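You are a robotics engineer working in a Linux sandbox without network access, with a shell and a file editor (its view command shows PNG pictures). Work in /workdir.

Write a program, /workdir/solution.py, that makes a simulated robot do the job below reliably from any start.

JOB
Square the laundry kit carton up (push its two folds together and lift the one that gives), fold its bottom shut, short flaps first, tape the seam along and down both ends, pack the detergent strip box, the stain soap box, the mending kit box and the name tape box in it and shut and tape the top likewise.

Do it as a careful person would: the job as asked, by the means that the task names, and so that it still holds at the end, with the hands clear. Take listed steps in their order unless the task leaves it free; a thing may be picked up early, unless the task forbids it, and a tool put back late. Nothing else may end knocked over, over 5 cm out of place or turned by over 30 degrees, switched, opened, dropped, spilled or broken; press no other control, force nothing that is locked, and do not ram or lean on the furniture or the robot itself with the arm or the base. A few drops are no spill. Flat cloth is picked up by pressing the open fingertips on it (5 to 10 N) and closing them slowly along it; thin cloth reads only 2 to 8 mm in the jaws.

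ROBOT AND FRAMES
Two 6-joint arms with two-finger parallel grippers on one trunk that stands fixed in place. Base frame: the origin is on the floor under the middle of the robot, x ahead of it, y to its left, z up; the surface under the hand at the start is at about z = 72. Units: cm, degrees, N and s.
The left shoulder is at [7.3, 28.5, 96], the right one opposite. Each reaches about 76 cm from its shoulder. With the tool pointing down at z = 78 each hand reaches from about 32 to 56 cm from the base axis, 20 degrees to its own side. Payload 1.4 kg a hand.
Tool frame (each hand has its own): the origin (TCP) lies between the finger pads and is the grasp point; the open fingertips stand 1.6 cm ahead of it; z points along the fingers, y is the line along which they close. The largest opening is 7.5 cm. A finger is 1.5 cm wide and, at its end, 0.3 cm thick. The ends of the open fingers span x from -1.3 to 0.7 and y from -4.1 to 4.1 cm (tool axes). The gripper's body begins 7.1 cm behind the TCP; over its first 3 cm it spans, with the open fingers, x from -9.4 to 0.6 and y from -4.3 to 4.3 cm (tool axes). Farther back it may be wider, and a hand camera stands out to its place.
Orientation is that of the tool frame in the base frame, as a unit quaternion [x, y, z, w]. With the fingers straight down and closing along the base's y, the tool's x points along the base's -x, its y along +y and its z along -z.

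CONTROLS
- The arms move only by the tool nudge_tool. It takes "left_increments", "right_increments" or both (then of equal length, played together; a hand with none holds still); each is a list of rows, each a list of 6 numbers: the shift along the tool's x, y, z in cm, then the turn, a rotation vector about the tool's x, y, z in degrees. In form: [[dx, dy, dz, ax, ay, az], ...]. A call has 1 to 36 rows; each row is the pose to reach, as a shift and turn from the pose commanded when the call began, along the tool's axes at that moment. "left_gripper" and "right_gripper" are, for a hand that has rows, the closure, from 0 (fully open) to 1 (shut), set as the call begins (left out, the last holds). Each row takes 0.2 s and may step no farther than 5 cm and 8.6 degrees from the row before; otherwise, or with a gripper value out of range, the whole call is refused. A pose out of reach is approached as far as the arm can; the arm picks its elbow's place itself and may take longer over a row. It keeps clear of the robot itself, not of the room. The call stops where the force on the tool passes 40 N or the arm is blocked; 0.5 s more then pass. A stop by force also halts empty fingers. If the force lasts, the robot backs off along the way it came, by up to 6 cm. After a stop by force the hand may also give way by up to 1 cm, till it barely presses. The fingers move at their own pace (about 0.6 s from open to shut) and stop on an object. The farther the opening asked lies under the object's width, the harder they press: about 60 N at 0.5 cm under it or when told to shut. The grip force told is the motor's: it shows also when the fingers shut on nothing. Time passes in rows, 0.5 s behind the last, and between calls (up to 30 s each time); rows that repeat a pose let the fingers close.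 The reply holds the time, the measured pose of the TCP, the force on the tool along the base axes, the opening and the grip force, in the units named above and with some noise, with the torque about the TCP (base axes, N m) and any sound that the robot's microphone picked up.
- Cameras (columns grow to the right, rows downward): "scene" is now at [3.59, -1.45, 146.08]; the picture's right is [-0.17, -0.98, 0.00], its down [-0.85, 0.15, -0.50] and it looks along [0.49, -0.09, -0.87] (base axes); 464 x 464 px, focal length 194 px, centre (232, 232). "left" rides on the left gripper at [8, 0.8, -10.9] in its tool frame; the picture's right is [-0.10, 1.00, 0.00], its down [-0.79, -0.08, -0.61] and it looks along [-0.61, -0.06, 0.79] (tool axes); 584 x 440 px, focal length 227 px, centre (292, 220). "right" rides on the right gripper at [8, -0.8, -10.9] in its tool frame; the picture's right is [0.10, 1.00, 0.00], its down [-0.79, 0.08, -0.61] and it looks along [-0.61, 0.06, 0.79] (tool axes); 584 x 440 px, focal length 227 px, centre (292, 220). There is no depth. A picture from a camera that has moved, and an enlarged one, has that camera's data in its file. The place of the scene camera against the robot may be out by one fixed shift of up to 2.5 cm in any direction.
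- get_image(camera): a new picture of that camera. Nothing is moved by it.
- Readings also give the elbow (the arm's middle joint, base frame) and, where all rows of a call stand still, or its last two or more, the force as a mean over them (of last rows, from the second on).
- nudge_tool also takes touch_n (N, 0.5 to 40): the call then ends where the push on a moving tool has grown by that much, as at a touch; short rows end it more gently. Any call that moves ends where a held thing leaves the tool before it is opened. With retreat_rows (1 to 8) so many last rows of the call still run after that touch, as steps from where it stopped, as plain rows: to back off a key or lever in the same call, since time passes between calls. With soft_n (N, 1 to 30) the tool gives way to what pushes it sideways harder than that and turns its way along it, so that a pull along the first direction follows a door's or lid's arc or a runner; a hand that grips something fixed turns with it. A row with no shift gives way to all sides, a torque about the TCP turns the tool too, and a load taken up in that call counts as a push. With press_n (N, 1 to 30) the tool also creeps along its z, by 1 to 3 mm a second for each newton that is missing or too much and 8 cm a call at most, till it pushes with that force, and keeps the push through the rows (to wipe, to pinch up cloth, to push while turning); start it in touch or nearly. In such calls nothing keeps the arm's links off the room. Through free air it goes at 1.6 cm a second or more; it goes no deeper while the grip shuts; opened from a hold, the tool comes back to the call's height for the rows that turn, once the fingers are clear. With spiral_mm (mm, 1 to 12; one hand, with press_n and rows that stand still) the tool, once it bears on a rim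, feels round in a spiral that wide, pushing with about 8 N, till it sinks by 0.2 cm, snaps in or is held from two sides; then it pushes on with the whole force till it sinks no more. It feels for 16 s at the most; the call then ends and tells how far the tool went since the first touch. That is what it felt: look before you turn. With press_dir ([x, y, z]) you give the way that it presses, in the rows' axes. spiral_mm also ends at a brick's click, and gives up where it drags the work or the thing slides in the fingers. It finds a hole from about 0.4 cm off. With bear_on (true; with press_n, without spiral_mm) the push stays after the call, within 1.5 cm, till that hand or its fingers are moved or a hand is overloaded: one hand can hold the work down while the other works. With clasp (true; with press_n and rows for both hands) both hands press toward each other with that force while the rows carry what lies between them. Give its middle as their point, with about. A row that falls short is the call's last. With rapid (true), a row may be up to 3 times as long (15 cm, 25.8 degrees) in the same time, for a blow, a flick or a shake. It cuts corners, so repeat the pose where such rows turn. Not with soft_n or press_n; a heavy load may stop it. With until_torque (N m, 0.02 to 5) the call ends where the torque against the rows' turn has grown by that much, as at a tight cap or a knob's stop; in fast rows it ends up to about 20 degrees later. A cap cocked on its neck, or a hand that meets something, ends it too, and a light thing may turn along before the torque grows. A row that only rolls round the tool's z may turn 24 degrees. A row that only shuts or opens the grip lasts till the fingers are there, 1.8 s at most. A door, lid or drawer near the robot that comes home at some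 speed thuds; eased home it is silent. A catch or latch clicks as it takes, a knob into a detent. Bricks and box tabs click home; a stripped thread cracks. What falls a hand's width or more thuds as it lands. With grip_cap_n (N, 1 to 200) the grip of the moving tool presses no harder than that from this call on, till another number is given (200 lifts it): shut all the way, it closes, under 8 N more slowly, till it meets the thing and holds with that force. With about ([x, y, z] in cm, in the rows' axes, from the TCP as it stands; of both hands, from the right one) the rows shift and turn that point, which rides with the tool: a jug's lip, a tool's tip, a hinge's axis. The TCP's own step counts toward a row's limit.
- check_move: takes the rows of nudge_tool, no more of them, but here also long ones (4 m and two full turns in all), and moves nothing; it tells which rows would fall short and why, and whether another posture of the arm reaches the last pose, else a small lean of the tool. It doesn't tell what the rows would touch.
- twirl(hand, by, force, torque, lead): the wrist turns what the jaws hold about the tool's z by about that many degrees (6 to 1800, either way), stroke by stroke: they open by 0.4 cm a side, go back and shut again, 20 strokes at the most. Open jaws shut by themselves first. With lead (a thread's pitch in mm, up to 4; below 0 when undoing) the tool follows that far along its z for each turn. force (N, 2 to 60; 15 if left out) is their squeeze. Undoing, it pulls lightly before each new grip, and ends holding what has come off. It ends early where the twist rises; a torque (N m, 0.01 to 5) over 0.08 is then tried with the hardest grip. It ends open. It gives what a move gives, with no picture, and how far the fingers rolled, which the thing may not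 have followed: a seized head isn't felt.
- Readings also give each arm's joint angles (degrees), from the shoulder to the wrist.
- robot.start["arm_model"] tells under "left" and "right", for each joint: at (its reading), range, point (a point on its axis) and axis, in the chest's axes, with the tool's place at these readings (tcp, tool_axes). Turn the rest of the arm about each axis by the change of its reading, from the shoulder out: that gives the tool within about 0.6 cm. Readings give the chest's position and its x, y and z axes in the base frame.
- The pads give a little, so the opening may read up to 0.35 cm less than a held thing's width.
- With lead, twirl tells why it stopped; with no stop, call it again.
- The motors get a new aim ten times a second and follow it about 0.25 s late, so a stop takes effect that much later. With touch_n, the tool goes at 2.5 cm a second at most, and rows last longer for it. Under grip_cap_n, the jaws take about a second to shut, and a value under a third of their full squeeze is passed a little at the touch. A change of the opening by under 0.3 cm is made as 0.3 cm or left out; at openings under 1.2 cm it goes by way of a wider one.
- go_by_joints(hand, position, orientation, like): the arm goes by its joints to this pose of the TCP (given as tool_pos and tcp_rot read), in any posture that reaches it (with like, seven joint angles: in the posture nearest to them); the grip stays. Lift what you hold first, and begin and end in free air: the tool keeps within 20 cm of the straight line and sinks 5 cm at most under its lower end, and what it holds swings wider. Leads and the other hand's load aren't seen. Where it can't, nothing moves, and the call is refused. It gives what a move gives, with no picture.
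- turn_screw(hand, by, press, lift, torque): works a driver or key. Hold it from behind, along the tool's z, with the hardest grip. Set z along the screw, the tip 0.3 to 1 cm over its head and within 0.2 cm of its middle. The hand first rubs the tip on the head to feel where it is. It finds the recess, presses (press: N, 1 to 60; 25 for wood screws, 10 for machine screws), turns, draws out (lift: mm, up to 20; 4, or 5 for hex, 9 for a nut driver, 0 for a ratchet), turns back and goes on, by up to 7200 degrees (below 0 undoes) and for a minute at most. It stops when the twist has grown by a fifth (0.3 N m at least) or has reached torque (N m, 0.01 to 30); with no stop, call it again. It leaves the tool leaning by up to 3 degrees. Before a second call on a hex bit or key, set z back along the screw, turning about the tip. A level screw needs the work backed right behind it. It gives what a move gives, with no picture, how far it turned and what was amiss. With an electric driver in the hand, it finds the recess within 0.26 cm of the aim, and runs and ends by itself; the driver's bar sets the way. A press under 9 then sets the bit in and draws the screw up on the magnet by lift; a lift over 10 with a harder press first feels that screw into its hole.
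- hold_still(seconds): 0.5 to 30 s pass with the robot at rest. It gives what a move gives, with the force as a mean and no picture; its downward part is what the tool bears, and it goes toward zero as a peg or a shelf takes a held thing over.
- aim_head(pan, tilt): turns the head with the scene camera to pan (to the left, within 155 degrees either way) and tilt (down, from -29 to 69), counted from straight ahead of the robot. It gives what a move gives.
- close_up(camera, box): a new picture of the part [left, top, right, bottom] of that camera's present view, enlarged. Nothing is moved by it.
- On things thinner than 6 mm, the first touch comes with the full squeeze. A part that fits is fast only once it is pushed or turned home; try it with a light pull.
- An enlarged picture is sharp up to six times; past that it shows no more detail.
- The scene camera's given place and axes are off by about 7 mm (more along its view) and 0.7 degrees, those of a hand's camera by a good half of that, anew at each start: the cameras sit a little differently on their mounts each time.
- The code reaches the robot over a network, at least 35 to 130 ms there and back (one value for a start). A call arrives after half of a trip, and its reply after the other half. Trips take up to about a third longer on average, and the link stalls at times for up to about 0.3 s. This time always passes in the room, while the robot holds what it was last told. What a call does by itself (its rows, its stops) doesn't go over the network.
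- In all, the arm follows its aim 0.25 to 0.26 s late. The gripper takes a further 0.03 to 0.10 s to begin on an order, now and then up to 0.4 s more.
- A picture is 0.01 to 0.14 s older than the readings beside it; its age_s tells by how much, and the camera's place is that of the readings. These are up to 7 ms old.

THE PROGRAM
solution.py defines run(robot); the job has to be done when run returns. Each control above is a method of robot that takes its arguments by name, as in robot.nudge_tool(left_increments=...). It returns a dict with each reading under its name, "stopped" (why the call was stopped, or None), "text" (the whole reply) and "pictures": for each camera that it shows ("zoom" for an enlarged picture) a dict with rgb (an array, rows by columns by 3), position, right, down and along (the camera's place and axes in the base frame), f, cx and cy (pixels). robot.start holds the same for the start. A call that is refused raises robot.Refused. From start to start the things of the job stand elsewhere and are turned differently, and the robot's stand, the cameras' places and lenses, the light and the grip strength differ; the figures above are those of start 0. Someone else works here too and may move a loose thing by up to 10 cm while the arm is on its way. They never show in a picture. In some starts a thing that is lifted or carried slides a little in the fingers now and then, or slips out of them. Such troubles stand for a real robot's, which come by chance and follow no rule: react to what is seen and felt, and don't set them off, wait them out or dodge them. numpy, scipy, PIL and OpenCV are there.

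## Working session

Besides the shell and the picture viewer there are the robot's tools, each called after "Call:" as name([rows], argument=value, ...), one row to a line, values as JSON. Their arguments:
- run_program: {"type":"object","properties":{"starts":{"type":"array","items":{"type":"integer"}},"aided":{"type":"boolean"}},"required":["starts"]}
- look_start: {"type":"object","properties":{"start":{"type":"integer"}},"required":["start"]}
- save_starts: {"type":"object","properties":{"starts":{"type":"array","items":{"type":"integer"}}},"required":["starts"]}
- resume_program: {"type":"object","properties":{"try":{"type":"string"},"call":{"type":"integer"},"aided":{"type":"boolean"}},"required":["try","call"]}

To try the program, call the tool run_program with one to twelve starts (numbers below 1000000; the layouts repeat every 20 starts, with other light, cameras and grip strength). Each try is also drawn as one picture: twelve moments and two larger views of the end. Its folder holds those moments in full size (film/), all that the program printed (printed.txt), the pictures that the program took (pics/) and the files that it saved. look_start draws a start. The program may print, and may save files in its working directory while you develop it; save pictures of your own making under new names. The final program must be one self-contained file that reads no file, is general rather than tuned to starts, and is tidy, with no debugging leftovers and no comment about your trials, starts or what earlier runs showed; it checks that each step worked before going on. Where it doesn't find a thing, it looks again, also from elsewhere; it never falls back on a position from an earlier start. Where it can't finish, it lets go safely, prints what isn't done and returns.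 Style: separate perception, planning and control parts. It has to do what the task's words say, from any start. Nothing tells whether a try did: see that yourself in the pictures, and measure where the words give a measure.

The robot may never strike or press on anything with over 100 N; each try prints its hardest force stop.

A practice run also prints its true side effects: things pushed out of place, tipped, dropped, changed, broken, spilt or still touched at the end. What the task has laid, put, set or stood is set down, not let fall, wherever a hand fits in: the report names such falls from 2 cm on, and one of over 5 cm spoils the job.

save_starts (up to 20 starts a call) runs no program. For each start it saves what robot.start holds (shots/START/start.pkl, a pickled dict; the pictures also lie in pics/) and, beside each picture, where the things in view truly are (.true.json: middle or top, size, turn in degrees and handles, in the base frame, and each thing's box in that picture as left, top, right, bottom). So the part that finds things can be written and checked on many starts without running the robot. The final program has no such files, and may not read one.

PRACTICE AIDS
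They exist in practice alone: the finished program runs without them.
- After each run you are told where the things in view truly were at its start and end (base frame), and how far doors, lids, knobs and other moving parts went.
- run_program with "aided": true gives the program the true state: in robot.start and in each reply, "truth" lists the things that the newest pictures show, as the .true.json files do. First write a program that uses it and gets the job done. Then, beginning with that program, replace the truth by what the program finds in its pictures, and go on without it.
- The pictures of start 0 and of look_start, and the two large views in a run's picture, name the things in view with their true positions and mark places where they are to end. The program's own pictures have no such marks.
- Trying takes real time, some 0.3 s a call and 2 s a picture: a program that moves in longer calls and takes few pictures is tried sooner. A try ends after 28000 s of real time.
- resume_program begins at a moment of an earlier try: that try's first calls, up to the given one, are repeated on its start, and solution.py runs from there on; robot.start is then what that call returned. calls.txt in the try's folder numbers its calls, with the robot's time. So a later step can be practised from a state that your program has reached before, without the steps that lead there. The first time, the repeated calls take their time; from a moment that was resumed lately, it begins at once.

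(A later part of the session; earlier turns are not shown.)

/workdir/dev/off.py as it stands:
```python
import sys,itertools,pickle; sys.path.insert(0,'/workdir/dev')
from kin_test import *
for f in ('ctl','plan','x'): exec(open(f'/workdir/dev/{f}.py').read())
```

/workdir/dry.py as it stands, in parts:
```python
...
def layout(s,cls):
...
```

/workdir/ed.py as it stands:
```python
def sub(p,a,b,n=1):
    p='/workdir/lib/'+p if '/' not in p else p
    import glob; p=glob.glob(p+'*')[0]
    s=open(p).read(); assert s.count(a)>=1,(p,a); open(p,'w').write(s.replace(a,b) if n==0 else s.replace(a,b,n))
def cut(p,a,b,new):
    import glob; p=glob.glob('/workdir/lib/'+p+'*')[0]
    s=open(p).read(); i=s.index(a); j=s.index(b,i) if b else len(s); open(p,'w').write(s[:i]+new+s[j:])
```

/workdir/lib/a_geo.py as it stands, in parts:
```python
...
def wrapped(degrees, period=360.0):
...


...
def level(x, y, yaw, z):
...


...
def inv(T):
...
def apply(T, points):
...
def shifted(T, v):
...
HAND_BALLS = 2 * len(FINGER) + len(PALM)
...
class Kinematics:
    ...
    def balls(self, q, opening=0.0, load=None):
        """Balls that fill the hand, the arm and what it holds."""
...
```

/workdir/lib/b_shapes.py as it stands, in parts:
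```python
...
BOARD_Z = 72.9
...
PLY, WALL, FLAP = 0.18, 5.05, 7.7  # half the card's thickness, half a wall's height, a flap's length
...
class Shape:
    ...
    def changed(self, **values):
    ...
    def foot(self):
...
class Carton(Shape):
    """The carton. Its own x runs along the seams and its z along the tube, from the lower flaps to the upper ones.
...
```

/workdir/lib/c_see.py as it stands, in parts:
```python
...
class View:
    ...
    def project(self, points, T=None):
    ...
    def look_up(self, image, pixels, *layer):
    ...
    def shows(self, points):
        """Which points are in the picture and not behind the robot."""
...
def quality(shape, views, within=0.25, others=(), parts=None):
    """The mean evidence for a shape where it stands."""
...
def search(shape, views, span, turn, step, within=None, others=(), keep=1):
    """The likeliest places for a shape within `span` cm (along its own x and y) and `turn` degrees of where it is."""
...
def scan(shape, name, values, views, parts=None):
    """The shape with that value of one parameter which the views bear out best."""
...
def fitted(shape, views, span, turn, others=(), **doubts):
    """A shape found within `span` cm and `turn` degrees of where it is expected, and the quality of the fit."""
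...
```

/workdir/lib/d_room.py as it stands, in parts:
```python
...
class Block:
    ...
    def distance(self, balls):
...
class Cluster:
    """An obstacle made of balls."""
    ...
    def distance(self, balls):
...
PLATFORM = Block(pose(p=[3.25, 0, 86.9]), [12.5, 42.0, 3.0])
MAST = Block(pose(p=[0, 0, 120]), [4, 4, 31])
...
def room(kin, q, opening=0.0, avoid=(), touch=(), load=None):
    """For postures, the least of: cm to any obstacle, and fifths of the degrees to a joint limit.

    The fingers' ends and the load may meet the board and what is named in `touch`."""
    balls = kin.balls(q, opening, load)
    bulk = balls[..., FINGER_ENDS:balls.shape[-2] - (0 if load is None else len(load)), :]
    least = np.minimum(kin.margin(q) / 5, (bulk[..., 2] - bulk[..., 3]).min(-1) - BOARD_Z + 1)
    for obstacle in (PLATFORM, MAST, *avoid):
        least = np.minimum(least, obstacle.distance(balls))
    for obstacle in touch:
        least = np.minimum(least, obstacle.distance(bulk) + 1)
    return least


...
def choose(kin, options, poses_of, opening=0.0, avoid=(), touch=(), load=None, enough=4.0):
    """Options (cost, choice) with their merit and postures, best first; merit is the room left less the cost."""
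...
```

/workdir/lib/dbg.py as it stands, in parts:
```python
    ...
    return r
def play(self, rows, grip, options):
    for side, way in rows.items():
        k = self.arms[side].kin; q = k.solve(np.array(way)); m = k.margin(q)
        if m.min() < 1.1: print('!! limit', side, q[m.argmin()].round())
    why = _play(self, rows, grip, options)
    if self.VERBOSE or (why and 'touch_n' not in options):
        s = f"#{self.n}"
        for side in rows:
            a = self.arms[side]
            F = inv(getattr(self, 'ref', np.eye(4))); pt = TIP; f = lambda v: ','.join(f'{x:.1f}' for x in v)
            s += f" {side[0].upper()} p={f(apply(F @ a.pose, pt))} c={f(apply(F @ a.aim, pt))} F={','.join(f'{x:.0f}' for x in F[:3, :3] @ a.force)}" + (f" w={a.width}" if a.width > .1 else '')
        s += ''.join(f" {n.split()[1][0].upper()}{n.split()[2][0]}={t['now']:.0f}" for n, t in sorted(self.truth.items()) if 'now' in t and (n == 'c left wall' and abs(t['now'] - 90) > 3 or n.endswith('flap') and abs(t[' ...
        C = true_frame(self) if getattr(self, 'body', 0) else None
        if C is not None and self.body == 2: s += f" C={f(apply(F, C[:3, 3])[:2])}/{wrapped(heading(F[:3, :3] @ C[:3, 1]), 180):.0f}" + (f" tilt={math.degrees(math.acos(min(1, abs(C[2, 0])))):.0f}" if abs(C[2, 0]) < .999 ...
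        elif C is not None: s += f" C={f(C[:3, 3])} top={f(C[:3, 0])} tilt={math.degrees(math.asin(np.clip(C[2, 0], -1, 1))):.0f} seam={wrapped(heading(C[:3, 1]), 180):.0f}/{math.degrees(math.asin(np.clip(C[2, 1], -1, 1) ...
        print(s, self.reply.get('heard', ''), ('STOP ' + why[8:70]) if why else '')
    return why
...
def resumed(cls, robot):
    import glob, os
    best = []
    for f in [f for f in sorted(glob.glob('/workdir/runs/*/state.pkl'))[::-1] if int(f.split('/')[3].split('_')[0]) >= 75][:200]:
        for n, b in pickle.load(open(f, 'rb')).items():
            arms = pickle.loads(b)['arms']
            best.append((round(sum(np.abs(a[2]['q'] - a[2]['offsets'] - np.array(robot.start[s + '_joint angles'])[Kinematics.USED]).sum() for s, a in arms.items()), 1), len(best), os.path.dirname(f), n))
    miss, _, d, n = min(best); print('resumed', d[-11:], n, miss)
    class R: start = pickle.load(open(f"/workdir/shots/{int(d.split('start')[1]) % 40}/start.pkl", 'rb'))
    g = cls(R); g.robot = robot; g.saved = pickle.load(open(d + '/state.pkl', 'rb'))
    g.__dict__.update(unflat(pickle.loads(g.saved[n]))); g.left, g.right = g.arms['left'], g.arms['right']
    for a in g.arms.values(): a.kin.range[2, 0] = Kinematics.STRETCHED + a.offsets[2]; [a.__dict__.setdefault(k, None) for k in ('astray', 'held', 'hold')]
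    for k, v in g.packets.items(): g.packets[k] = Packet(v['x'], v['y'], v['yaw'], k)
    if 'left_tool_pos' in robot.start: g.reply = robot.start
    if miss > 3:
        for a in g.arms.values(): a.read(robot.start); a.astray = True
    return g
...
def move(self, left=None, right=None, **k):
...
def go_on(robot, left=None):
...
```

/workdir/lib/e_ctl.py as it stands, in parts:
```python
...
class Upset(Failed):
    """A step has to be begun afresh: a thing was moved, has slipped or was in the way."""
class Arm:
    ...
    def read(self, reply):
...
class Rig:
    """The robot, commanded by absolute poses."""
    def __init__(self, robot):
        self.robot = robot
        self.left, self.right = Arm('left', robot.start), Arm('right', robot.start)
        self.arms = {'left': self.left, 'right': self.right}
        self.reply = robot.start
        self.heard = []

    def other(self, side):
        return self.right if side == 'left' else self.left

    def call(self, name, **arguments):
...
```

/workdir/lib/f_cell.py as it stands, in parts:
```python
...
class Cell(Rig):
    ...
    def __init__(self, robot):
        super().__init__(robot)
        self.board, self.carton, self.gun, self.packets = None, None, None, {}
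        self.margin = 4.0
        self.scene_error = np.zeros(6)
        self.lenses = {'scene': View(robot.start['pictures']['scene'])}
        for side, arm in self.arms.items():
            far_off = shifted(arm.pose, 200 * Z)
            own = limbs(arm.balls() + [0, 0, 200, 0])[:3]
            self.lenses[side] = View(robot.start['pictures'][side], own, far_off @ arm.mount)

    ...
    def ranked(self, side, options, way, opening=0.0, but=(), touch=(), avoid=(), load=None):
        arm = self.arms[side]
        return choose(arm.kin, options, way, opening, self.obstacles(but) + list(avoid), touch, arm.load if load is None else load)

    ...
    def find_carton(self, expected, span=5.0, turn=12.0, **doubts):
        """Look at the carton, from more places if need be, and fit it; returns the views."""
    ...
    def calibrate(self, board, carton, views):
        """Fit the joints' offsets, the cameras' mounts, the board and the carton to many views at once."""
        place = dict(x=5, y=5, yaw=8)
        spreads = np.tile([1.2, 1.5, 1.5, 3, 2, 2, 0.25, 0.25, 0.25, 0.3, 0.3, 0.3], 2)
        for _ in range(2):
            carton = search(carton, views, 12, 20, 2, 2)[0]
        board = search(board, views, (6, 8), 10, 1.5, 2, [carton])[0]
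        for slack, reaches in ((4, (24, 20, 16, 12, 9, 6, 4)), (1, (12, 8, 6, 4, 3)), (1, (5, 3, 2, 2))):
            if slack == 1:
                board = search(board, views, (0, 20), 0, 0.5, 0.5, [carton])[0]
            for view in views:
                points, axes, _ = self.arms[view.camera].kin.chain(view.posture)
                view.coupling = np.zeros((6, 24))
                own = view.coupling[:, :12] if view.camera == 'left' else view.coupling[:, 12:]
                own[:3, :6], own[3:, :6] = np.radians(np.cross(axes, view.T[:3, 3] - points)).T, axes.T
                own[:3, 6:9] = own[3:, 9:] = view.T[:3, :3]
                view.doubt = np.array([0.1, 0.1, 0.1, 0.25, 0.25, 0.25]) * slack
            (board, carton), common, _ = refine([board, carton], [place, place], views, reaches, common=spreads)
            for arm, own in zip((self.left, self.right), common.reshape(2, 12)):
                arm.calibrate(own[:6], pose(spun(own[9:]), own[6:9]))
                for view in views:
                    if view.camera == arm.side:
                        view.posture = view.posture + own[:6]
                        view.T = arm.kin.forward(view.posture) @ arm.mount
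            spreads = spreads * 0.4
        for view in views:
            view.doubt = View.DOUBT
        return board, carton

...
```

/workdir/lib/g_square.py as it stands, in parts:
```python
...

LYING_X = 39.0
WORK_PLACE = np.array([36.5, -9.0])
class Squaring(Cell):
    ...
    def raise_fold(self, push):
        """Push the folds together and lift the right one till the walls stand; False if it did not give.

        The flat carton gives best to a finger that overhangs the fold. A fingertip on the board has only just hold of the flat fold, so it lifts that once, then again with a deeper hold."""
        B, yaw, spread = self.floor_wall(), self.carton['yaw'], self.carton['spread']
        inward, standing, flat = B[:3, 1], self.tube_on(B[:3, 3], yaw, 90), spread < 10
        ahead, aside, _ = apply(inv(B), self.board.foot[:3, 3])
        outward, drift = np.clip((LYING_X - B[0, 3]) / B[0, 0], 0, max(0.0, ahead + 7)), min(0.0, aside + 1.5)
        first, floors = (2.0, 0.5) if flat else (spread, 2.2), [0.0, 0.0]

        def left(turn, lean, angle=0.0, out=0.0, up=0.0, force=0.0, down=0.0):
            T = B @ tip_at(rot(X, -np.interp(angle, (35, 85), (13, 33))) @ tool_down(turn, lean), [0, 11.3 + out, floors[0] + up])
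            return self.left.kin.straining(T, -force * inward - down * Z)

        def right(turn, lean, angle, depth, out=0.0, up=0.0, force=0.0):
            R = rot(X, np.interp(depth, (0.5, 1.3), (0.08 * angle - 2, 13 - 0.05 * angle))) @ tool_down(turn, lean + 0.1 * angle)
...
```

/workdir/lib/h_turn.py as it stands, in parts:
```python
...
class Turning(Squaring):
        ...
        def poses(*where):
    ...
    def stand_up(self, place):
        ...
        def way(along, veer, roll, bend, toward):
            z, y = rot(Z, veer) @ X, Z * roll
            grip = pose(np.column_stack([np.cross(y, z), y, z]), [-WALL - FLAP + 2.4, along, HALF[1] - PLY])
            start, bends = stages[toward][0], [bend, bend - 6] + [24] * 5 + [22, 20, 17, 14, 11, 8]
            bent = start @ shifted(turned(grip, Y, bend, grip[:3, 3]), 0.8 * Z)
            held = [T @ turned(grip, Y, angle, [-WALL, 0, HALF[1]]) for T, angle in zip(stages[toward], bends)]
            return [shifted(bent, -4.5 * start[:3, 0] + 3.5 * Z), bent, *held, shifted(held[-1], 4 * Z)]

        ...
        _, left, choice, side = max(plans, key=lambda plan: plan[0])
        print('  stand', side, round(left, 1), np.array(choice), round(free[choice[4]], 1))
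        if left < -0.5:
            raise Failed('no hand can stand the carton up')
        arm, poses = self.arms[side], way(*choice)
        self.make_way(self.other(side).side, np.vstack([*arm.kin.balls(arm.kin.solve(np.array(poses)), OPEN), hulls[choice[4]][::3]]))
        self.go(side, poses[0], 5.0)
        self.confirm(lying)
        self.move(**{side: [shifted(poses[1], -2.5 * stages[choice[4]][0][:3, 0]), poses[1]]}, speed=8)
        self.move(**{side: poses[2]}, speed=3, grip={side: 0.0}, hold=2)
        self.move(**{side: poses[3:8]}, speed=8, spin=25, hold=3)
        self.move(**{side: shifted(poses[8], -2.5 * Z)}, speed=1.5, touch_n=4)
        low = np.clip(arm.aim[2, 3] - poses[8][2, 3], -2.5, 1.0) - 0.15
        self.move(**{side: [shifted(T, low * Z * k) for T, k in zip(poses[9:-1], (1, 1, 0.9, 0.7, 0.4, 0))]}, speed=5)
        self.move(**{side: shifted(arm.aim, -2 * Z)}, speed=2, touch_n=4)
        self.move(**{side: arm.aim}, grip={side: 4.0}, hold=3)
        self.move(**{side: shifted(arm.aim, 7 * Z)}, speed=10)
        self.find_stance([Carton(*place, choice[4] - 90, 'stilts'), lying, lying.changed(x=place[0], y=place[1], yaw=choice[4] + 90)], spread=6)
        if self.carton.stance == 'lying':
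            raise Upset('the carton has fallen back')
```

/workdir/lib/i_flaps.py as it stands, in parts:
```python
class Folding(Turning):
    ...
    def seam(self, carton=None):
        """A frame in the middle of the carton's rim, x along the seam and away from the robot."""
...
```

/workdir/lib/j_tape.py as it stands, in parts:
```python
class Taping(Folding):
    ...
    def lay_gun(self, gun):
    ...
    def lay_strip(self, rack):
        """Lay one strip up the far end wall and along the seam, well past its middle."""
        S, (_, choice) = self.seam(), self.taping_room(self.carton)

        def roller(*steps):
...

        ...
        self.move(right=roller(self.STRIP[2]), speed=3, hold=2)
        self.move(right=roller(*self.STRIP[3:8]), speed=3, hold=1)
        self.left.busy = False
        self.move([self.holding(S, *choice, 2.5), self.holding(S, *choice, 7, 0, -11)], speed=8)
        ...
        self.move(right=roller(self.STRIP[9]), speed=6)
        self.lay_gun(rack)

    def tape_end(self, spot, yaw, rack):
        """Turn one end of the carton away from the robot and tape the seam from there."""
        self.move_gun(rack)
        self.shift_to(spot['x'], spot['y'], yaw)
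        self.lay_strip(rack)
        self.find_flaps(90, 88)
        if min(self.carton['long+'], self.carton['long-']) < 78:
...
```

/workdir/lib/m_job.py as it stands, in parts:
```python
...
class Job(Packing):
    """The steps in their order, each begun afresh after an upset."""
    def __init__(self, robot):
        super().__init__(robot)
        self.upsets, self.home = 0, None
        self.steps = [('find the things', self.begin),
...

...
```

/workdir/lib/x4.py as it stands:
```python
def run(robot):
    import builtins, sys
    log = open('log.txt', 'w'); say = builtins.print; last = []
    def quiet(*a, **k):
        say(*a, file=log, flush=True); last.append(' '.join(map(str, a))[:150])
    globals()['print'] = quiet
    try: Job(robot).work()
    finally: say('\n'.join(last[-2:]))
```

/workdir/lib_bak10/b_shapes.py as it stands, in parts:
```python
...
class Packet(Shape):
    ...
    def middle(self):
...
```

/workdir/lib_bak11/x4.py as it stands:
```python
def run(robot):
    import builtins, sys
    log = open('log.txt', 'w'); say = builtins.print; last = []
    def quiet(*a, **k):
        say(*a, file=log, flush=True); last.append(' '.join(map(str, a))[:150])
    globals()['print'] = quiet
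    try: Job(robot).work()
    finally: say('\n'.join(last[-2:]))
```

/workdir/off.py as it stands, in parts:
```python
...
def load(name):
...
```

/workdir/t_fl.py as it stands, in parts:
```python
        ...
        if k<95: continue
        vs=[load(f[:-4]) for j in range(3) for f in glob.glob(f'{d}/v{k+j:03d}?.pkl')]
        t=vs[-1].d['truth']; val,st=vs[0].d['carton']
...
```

```bash
cd /workdir; sed -n '/^class View/,/^class Outline/p' lib/c_see.py; sed -n '/^def fitted/,$p' lib/c_see.py; cat > t.py <<'E'
exec(open('dry.py').read())
d='runs/103_start21'
for k in (172,210,217):
    vs=[load(f[:-4]) for j in range(3) for f in glob.glob(f'{d}/v{k+j:03d}?.pkl')]
    val,st=vs[0].d['carton']; c=Carton(0,0,0,st); c.values=dict(val); c=c.changed(**dict.fromkeys(Carton.UPPER,90))
    c,r=fitted(c,vs,4,10)
    print(k,round(r,2),[[round(quality(c.changed(**{n:a}),vs,.35),2) for a in (90,55)] for n in ('long+','long-')],[scan(c,n,(90,55),vs)[n] for n in ('long+','long-')])
    S=level(c['x'],c['y'],wrapped(c['yaw']+20,180)-20,BOARD_Z+c.rim+PLY)
    ys=np.arange(-6,6.1,.5); xs=np.arange(-3,10.1,1)
    for v in vs:
        px=v.project(apply(S,[[[x,y,0] for y in ys] for x in xs])); lab=cv2.cvtColor(cv2.GaussianBlur(np.ascontiguousarray(v.rgb),(0,0),1),cv2.COLOR_RGB2LAB).astype(float)
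        ij=np.clip(np.rint(px).astype(int),0,np.array(lab.shape[1::-1])-1); L=lab[ij[...,1],ij[...,0]]; ok=v.look_up(v.clear,px)
        ref=np.median(L[:,np.abs(ys)>4.2],1,keepdims=True); D=np.linalg.norm((L-ref)*[.4,1,1],axis=-1)
        print('  ',v.camera[0],round(ok.mean(),1),' '.join(f'{x:.0f}' for x in np.median(D,0)))
E
python3 t.py
```

```text
class View:
    """A picture with its camera; `robot` lists clusters of balls that may hide things."""
    TURNS = 16
    DOUBT = np.array([0.2, 0.2, 0.2, 0.4, 0.4, 0.4])

    def __init__(self, picture, robot=(), T=None):
        self.rgb = np.ascontiguousarray(picture['rgb'], dtype=np.uint8)
        self.T = camera_pose(picture) if T is None else T
        self.f, self.centre = picture['f'], np.array([picture['cx'], picture['cy']]) - 0.5
        self.size = np.array(self.rgb.shape[1::-1])
        self.tone = cv2.GaussianBlur(np.log(self.rgb.astype(np.float32) + 40), (0, 0), 0.7)
        grid = np.stack(np.meshgrid(*(np.arange(1.5, n, 4) for n in self.size)), -1)
        covered = hidden(self.T[:3, 3], self.T[:3, 3] + 500 * self.rays(grid.reshape(-1, 2)), PLATFORM.T[None], PLATFORM.half[None])
        self.clear = cv2.resize((~covered).reshape(grid.shape[:2]).astype(np.uint8), self.rgb.shape[1::-1])
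        for balls in robot:
            self.blot(balls)
        self.clear = cv2.erode(self.clear, np.ones((7, 7), np.uint8), borderValue=0)
        self.doubt = self.DOUBT
        self.coupling = None
        self.cache, self.maps = {}, {}

    def blot(self, balls):
        ring = np.array([[cos(a), sin(a), 0] for a in range(0, 360, 30)])
        p = apply(inv(self.T), balls[:, :3])
        ahead = p[:, 2] > 1.5
        if ahead.any():
            p = (p[ahead, None] + ring * balls[ahead, 3, None, None] * 1.1).reshape(-1, 3)
            pixels = np.clip(p[:, :2] / p[:, 2:] * self.f + self.centre, -4000, 4000)
            cv2.fillConvexPoly(self.clear, cv2.convexHull(pixels.astype(np.int32)), 0)

    def project(self, points, T=None):
        p = apply(inv(self.T if T is None else T), points)
        return p[..., :2] / np.maximum(p[..., 2:], 1e-3) * self.f + self.centre

    def look_up(self, image, pixels, *layer):
        u = np.clip(np.rint(pixels), 0, self.size - 1).astype(int)
        return image[(*layer, u[..., 1], u[..., 0])]

    def rays(self, pixels):
        d = (np.asarray(pixels, float) - self.centre) / self.f
        return unit(np.concatenate([d, np.ones(d.shape[:-1] + (1,))], -1)) @ self.T[:3, :3].T

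    def shows(self, points):
        """Which points are in the picture and not behind the robot."""
        return self.look_up(self.clear, self.project(points)) > 0

    def scale(self, point):
        """Pixels per cm at a point."""
        return self.f / max(np.linalg.norm(np.asarray(point) - self.T[:3, 3]), 5.0)

    def colour(self, names):
        """For each pixel, how well it has one of the named colours (0 to 1)."""
        if 'hsv' not in self.cache:
            rgb = cv2.GaussianBlur(self.rgb.astype(np.float32), (0, 0), 0.8) + 1
            top = rgb.max(-1)
            grey = rgb[(rgb.min(-1) > 0.75 * top) & (top > 35) & (top < 245)]
            if len(grey) > 500:
                rgb /= np.median(grey / grey.mean(1, keepdims=True), 0)
            self.cache['hsv'] = cv2.split(cv2.cvtColor(rgb / 255, cv2.COLOR_RGB2HSV))
        hue, sat, val = self.cache['hsv']
        for name in names:
            if name not in self.cache:
                (h0, h1), sats, vals = PALETTE[name]
                self.cache[name] = (band((hue - h0 + 20) % 360 - 20, 0, h1 - h0, 5) if h1 > h0 else 1) * \
                    band(sat, *sats, 0.08) * band(val, *vals, 0.06)
        return np.max([self.cache[name] for name in names], 0)

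    def evidence(self, colours, reach):
        """Maps (0 to 255), one for each way that an outline's outside can face, of an edge within `reach` pixels that has
        the colours on its inside; the last map is that of the colours."""
        key = (colours, reach)
        if key not in self.maps:
            if 'edges' not in self.cache:
                gx, gy = (cv2.Sobel(self.tone, cv2.CV_32F, i, 1 - i, scale=0.125) for i in (1, 0))
                xx, yy, xy = (gx * gx).sum(-1), (gy * gy).sum(-1), (gx * gy).sum(-1)
                size = np.sqrt((xx - yy) ** 2 + 4 * xy * xy) + 1e-9
                self.cache['edges'] = np.clip((np.sqrt(size) - 0.012) / 0.05, 0, 1), (xx - yy) / size, 2 * xy / size
            strength, c2, s2 = self.cache['edges']
            inside, maps = self.colour(colours), []
            disc = cv2.getStructuringElement(cv2.MORPH_ELLIPSE, (2 * reach + 1,) * 2)
            for angle in np.arange(self.TURNS) * 360 / self.TURNS:
                fitting = np.clip((c2 * cos(2 * angle) + s2 * sin(2 * angle) - 0.6) / 0.25, 0, 1)
                behind = np.roll(inside, (round(3 * sin(angle)), round(3 * cos(angle))), (0, 1))
                edges = cv2.blur((strength * fitting * behind).astype(np.float32), (3, 3))
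                maps.append(cv2.blur(cv2.dilate(np.minimum(1.5 * edges, 1), disc), (reach | 1,) * 2))
            self.maps = {**dict(list(self.maps.items())[-1:]), key: (255 * np.array(maps + [inside])).astype(np.uint8)}
        return self.maps[key]

    def edges(self, pixels, normals, reach):
        """How far along each normal the nearest clear edge lies, and how clear it is."""
        steps = np.arange(-reach - 2, reach + 3, dtype=np.float32)
        across = pixels[:, None] + normals[:, None] * steps[:, None]
        profile = 0
        for side in (-2.5, -1.2, 0, 1.2, 2.5):
            grid = (across + side * normals[:, None, ::-1] * [1, -1]).astype(np.float32)
            profile = profile + cv2.remap(self.tone, grid, None, cv2.INTER_LINEAR, borderMode=cv2.BORDER_REPLICATE) / 5
        slope = np.linalg.norm(profile[:, 2:] - profile[:, :-2], axis=-1) / 2
        a, b, c = slope[:, :-2], slope[:, 1:-1], slope[:, 2:]
        clear = np.clip(b - 0.008, 0, None) / (b + 0.04) * ((b >= a) & (b > c))
        best = np.arange(len(pixels)), np.argmax(clear * np.exp(-(steps[2:-2] / reach) ** 2), 1)
        fine = (a[best] - c[best]) / (2 * np.minimum(a[best] + c[best] - 2 * b[best], -1e-6))
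        return steps[2:-2][best[1]] + np.clip(fine, -0.5, 0.5), clear[best]


PALETTE = {'dark': ((0, 0), (-1, 0.3), (-1, 0.52)),
           'card': ((22, 48), (0.27, 0.8), (0.1, 2)),
           'amber': ((20, 44), (0.62, 2), (0.12, 2)),
           'red': ((340, 372), (0.22, 2), (0.15, 2)),
           'yellow': ((43.5, 66), (0.33, 2), (0.15, 2)),
           'teal': ((165, 198), (0.22, 2), (0.1, 2)),
           'blue': ((208, 240), (0.28, 2), (0.12, 2))}

BOX_EDGES = [(axis, (axis + 1) % 3, (axis + 2) % 3, a, b) for axis in range(3) for a in (-1, 1) for b in (-1, 1)]


class Outline:
def fitted(shape, views, span, turn, others=(), **doubts):
    """A shape found within `span` cm and `turn` degrees of where it is expected, and the quality of the fit."""
    step = min(1.6, 1.6 * shape.SPACING)
    shape = search(shape, views, span, turn, step, others=others)[0]
    shape = search(shape, views, step, min(turn, 8), step / 3, others=others)[0]
    given = [view.T for view in views]
    (shape,), _, errors = refine([shape], [dict(x=1, y=1, yaw=4, **doubts)], views, (6, 5, 4, 3, 2), others)
    for view, error in zip(views, errors):
        view.T = corrected(view.T, error)
    rating = quality(shape, views, others=others)
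    for view, T in zip(views, given):
        view.T = T
    return shape, rating
172 0.74 [[0.8, 0.86], [0.8, 0.82]] [55, 55]
   s 1.0 3 3 3 3 3 3 3 3 2 1 19 27 38 41 49 56 53 5 5 4 4 4 3 3 3
   l 1.0 3 3 3 3 4 3 3 2 11 29 27 16 6 6 9 12 4 5 4 4 4 4 3 3 3
   r 1.0 3 3 3 3 3 3 3 3 3 3 3 3 3 3 3 3 3 3 4 4 5 4 37 71 77
210 0.79 [[0.85, 0.79], [0.85, 0.82]] [90, 90]
   s 1.0 1 1 2 1 2 2 2 8 10 9 9 9 9 9 9 9 8 1 1 1 1 2 2 1 1
   l 1.0 1 1 1 1 1 1 2 7 20 26 27 27 27 27 27 27 26 15 1 1 1 1 1 2 2
   r 1.0 1 1 1 1 2 2 2 9 22 23 25 25 25 25 26 27 23 1 1 1 1 2 2 2 2
217 0.82 [[0.85, 0.79], [0.85, 0.82]] [90, 90]
   s 1.0 1 1 1 2 2 2 2 9 9 9 9 9 9 9 9 9 7 1 1 1 1 1 2 1 1
   l 1.0 1 1 1 1 1 2 2 7 19 27 28 27 28 28 27 27 27 14 2 1 1 1 1 1 1
   r 1.0 1 1 2 2 2 2 2 6 19 21 22 24 24 25 26 27 24 3 1 1 1 1 1 2 1
```

```bash
cd /workdir; python3 - <<'E'
from ed import *
# own base in the room
sub('d_', """    for obstacle in (PLATFORM, MAST, *avoid):
""", """    least = np.minimum(least, Cluster(np.array([[*kin.base, z, 6.0] for z in (92, 96)])).distance(balls[..., :HAND_BALLS + 4, :]))
    for obstacle in (PLATFORM, MAST, *avoid):
""")
sub('e_', "    def play(self, rows, grip, options):", '''    def reach(self, **arguments):
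        """A move that has to get through."""
        if self.move(**arguments):
            raise Upset('an arm was held up')

    def play(self, rows, grip, options):''')
# retries try other options
sub('f_', """        arm = self.arms[side]
        return choose(""", """        arm, chance = self.arms[side], np.random.default_rng(self.upsets)
        options = [(cost + 0.5 * self.upsets * chance.uniform(), choice) for cost, choice in options]
        return choose(""")
sub('f_', "self.margin = 4.0", "self.margin, self.upsets = 4.0, 0")
sub('m_', "self.upsets, self.home = 0, None", "self.home = None")
sub('f_', "search(board, views, (0, 20), 0, 0.5, 0.5, [carton])", "search(board.changed(**centred), views, (0, 5), 0, 0.5, 0.5, [carton])")
sub('f_', """            if slack == 1:
""", """            if slack == 1:
                aside = apply(inv(board.foot), carton.foot[:3, 3])[1]
                centred = dict(zip('xy', apply(board.foot, [0, aside, 0])))
""")
sub('g_', "LYING_X = 39.0", "LYING_X = 40.0")
sub('g_', "min(0.0, aside + 1.5)", "np.clip(WORK_PLACE[1] + 2 - B[1, 3], min(aside + 1.5, 0.0), 0.0)")
sub('h_', """        self.move(**{side: [shifted(poses[1], -2.5 * stages[choice[4]][0][:3, 0]), poses[1]]}, speed=8)
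        self.move(**{side: poses[2]}""", """        self.reach(**{side: poses[1:3]}, speed=8)
        self.move(**{side: poses[3]}""")
sub('h_', "[shifted(bent, -4.5 * start[:3, 0] + 3.5 * Z), bent, *held,", "[shifted(bent, -3.2 * start[:3, 0] + 3.5 * Z), shifted(bent, -2.3 * start[:3, 0]), bent, *held,")
sub('h_', "poses[3:8]", "poses[4:9]"); sub('h_', "poses[8]", "poses[9]",0); sub('h_', "poses[9:-1]", "poses[10:-1]")
sub('c_', "def fitted(shape,", '''def taped(lid, views):
    """The share of the far half of a shut lid's seam on which a band unlike the card is seen, on both flaps."""
    points = apply(lid, [[[x, y, PLY] for y in (-0.9, 0.9, -6, -5.2, -4.5, 4.5, 5.2, 6)] for x in np.linspace(1.5, 10.3, 12)])
    seen = np.zeros(len(points), bool)
    for view in views:
        lab = cv2.cvtColor(cv2.GaussianBlur(view.rgb, (0, 0), 1), cv2.COLOR_RGB2LAB)
        colours = view.look_up(lab, view.project(points)) * [0.4, 1, 1]
        contrast = np.linalg.norm(colours[:, :2] - np.median(colours[:, 2:], 1, keepdims=True), axis=-1)
        seen |= (contrast.min(1) > 5.5) & view.shows(points).all(1)
    return seen.mean()


def fitted(shape,''')
cut('j_', "        self.lay_strip(rack)\n        self.find_flaps", None, '''        anchored = self.lay_strip(rack)
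        views = self.find_carton(self.carton, 4, 10)
        for name in ('long+', 'long-'):
            self.carton = scan(self.carton, name, (90, 55), views)
        print('  taped', anchored, round(taped(self.seam(), views), 2))
        if not anchored or min(self.carton['long+'], self.carton['long-']) < 90 or taped(self.seam(), views) < 0.85:
            raise Upset('the tape does not lie as it should')
''')
sub('j_', "        self.move(right=roller(*self.STRIP[3:8]), speed=3, hold=1)\n", """        self.heard = []
        self.move(right=roller(*self.STRIP[3:5]), speed=3)
        anchored = any('rip' in sound for sound in self.heard)
        self.move(right=roller(*self.STRIP[5:8]), speed=3, hold=1)
""")
sub('j_', """        self.lay_gun(rack)

    def tape_end""", """        self.lay_gun(rack)
        return anchored

    def tape_end""")
sub('j_', 'well past its middle."""', 'well past its middle; True if it took on the wall."""')
sub('dbg', "('STOP ' + why[8:70]) if why else '')", "('STOP ' + why[8:70] + ''.join(f' q={self.arms[s].q.round()}' for s in rows if 'meet' in why)) if why else '')")
sub('dbg', "    if 'left_tool_pos' in robot.start: g.reply = robot.start\n", "    if 'left_tool_pos' in robot.start: g.reply = robot.start\n    g.upsets = 0\n")
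E
cat > lib/x3.py <<E
def run(robot):
    g=go_on(robot,6)
    ls=Job.lay_strip
    def lay(self,rack):
        Rig.VERBOSE=Rig.SPLIT=True; self.ref=self.seam()
        try: return ls(self,rack)
        finally: Rig.VERBOSE=Rig.SPLIT=False; Job.lay_strip=ls
    Job.lay_strip=lay
    logged(g.work)
E
cat >> lib/dbg.py <<'E'
def logged(fn, n=2):
    import builtins
    log = open('log.txt', 'w'); say = builtins.print; last = []
    def quiet(*a, **k):
        say(*a, file=log, flush=True); last.append(' '.join(map(str, a))[:150])
    globals()['print'] = quiet
    try: fn()
    finally: say('\n'.join(last[-n:]))
E
echo 'def run(robot):
    logged(lambda: Job(robot).work())' > lib/x4.py; ./mkj x3; python3 t_su.py | head -8
```

```text
layout 1 board [ 30. -16.] place [34. -9.]
  35 y-17:r-2.3/-0.9(-6,50,-80) y-13:r-1.6/0.2(-6,62,-90) y-9:r-0.9/-0.9(3,50,-80) y-5:r-0.3/0.2(3,62,-90)
  38 y-17:r-0.2/-1.2(-3,62,-80) y-13:r-0.4/-1.1(3,50,-80) y-9:r0.9/-0.9(3,50,-80) y-5:r1.1/-0.8(-0,50,-80)
  41 y-17:r1.4/-4.1(-3,62,-80) y-13:r0.6/-3.9(3,50,-80) y-9:r1.6/-3.8(3,50,-72) y-5:r2.9/-3.7(3,50,-72)
layout 13 board [ 35. -17.] place [37. -9.]
  35 y-18:r-2.7/1.1(-0,62,-90) y-14:r-1.4/1.1(-6,62,-90) y-10:r-1.1/0.5(3,50,-80) y-6:r-0.3/1.1(3,62,-90)
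  38 y-18:r-0.3/1.6(-6,50,-80) y-14:r0.4/2.7(-6,62,-90) y-10:r0.7/1.6(3,50,-80) y-6:r1.3/1.6(3,50,-80)
  41 y-18:r1.4/0.4(-6,50,-72) y-14:r1.0/0.5(-6,62,-80) y-10:r1.3/0.6(3,50,-80) y-6:r2.6/0.6(3,50,-72)
```

Call:
resume_program(try="103_start21", call=137, aided=true)

```text
start 21: the program ran to its end; ended at 1581 s after 668 calls; force stops 0; side effects: none; picture: runs/104_start21/film.png
truly, at the start (base frame, cm): laundry kit carton middle [29.7, -7.3, 73.1], turned -92.0 degrees; detergent strip box middle [41.5, 12.1, 74.3], turned -155.0 degrees; laundry kit carton inside top [25.2, -7.2, 80.7], turned -92.0 degrees; stain soap box middle [26.6, 25.6, 74.4], turned -90.0 degrees; mending kit box middle [29.8, 14.7, 74.0], turned -103.0 degrees; name tape box middle [19.8, 24.6, 74.1], turned 100.0 degrees; laundry kit carton left wall middle [29.8, -3.8, 73.7], turned to 2.0 degrees (shut 90.0, open 0.0); laundry kit carton left top flap middle [38.3, -4.1, 73.7], turned to 0.0 degrees (shut 90.0, open 0.0); laundry kit carton front top flap middle [38.6, -7.6, 73.1], turned to 0.0 degrees (shut 90.0, open 0.0); black work board middle [30.4, -15.9, 72.4], turned -92.0 degrees; laundry kit carton back wall middle [29.2, -22.3, 74.0], turned to 178.0 degrees (shut 90.0, open 0.0); laundry kit carton left bottom flap middle [21.3, -3.6, 73.7], turned to 0.0 degrees (shut 90.0, open 0.0); laundry kit carton front bottom flap middle [20.8, -7.1, 73.1], turned to 0.0 degrees (shut 90.0, open 0.0); laundry kit carton back top flap middle [38.1, -22.6, 74.0], turned to 0.0 degrees (shut 90.0, open 0.0); laundry kit carton back bottom flap middle [20.3, -22.0, 74.0], turned to 0.0 degrees (shut 90.0, open 0.0); carton leaflet middle [65.2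, -17.9, 85.3], turned -86.0 degrees
truly, at the end (base frame, cm): laundry kit carton middle [37.8, -3.3, 78.1], turned -29.0 degrees; detergent strip box middle [37.9, -8.5, 75.0], turned 150.0 degrees; laundry kit carton inside top [34.0, -10.0, 73.7], turned -29.0 degrees; stain soap box middle [35.8, -13.6, 75.1], turned -29.0 degrees; mending kit box middle [38.3, -8.7, 77.5], turned -30.0 degrees; name tape box middle [34.8, -13.7, 77.7], turned -36.0 degrees; laundry kit carton back top flap middle [32.3, -14.4, 85.5], turned to 53.1 degrees (shut 90.0, open 0.0); laundry kit carton back wall middle [30.8, -17.0, 78.1], turned to 92.6 degrees (shut 90.0, open 0.0); laundry kit carton right top flap middle [40.7, -13.9, 82.9], turned to 88.8 degrees (shut 90.0, open 0.0); red tape gun middle [29.9, -42.6, 75.8], turned 30.0 degrees; laundry kit carton front top flap middle [36.3, -6.0, 85.5], turned to 53.3 degrees (shut 90.0, open 0.0); black work board middle [30.5, -15.9, 72.4], turned -92.0 degrees; laundry kit carton back bottom flap middle [32.7, -13.7, 73.1], turned to 90.0 degrees (shut 90.0, open 0.0); laundry kit carton left top flap middle [21.7, -3.2, 84.9], turned to -56.9 degrees (shut 90.0, open 0.0); laundry kit carton left wall middle [24.6, -4.7, 78.1], turned to 87.4 degrees (shut 90.0, open 0.0); laundry kit carton left bottom flap middle [28.0, -6.4, 73.4], turned to 89.7 degrees (shut 90.0, open 0.0)
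truly, parts that move: laundry kit carton left wall turns from 90 (shut) to 0 (open) degrees: 2 at the start, 2 to 134.6 on the way, 87.4 at the end; laundry kit carton left top flap turns from 90 (shut) to 0 (open) degrees: 0 at the start, -86.9 to 3.7 on the way, -56.9 at the end; laundry kit carton front top flap turns from 90 (shut) to 0 (open) degrees: 0 at the start, -40.1 to 90.3 on the way, 53.3 at the end; laundry kit carton back wall turns from 90 (shut) to 0 (open) degrees: 178 at the start, 45.4 to 178 on the way, 92.6 at the end; laundry kit carton left bottom flap turns from 90 (shut) to 0 (open) degrees: 0 at the start, 0 to 165.9 on the way, 89.7 at the end; laundry kit carton front bottom flap turns from 90 (shut) to 0 (open) degrees: 0 at the start, -35.9 to 90.9 on the way, 90 at the end; laundry kit carton back top flap turns from 90 (shut) to 0 (open) degrees: 0 at the start, -38.7 to 90.3 on the way, 53.1 at the end; laundry kit carton back bottom flap turns from 90 (shut) to 0 (open) degrees: 0 at the start, -41.4 to 91 on the way, 90 at the end
resumed 103_start21 137 0.0
#804 1578s <lambd 34,-10,78/-28 Bt=53 Ft=53 Rt=89 | 35,-10/-28 90,-53,51,90,53 
Stopped: the flaps do not fold shut. Not done: fold the top shut; tape the top; put the tape gun back.
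```

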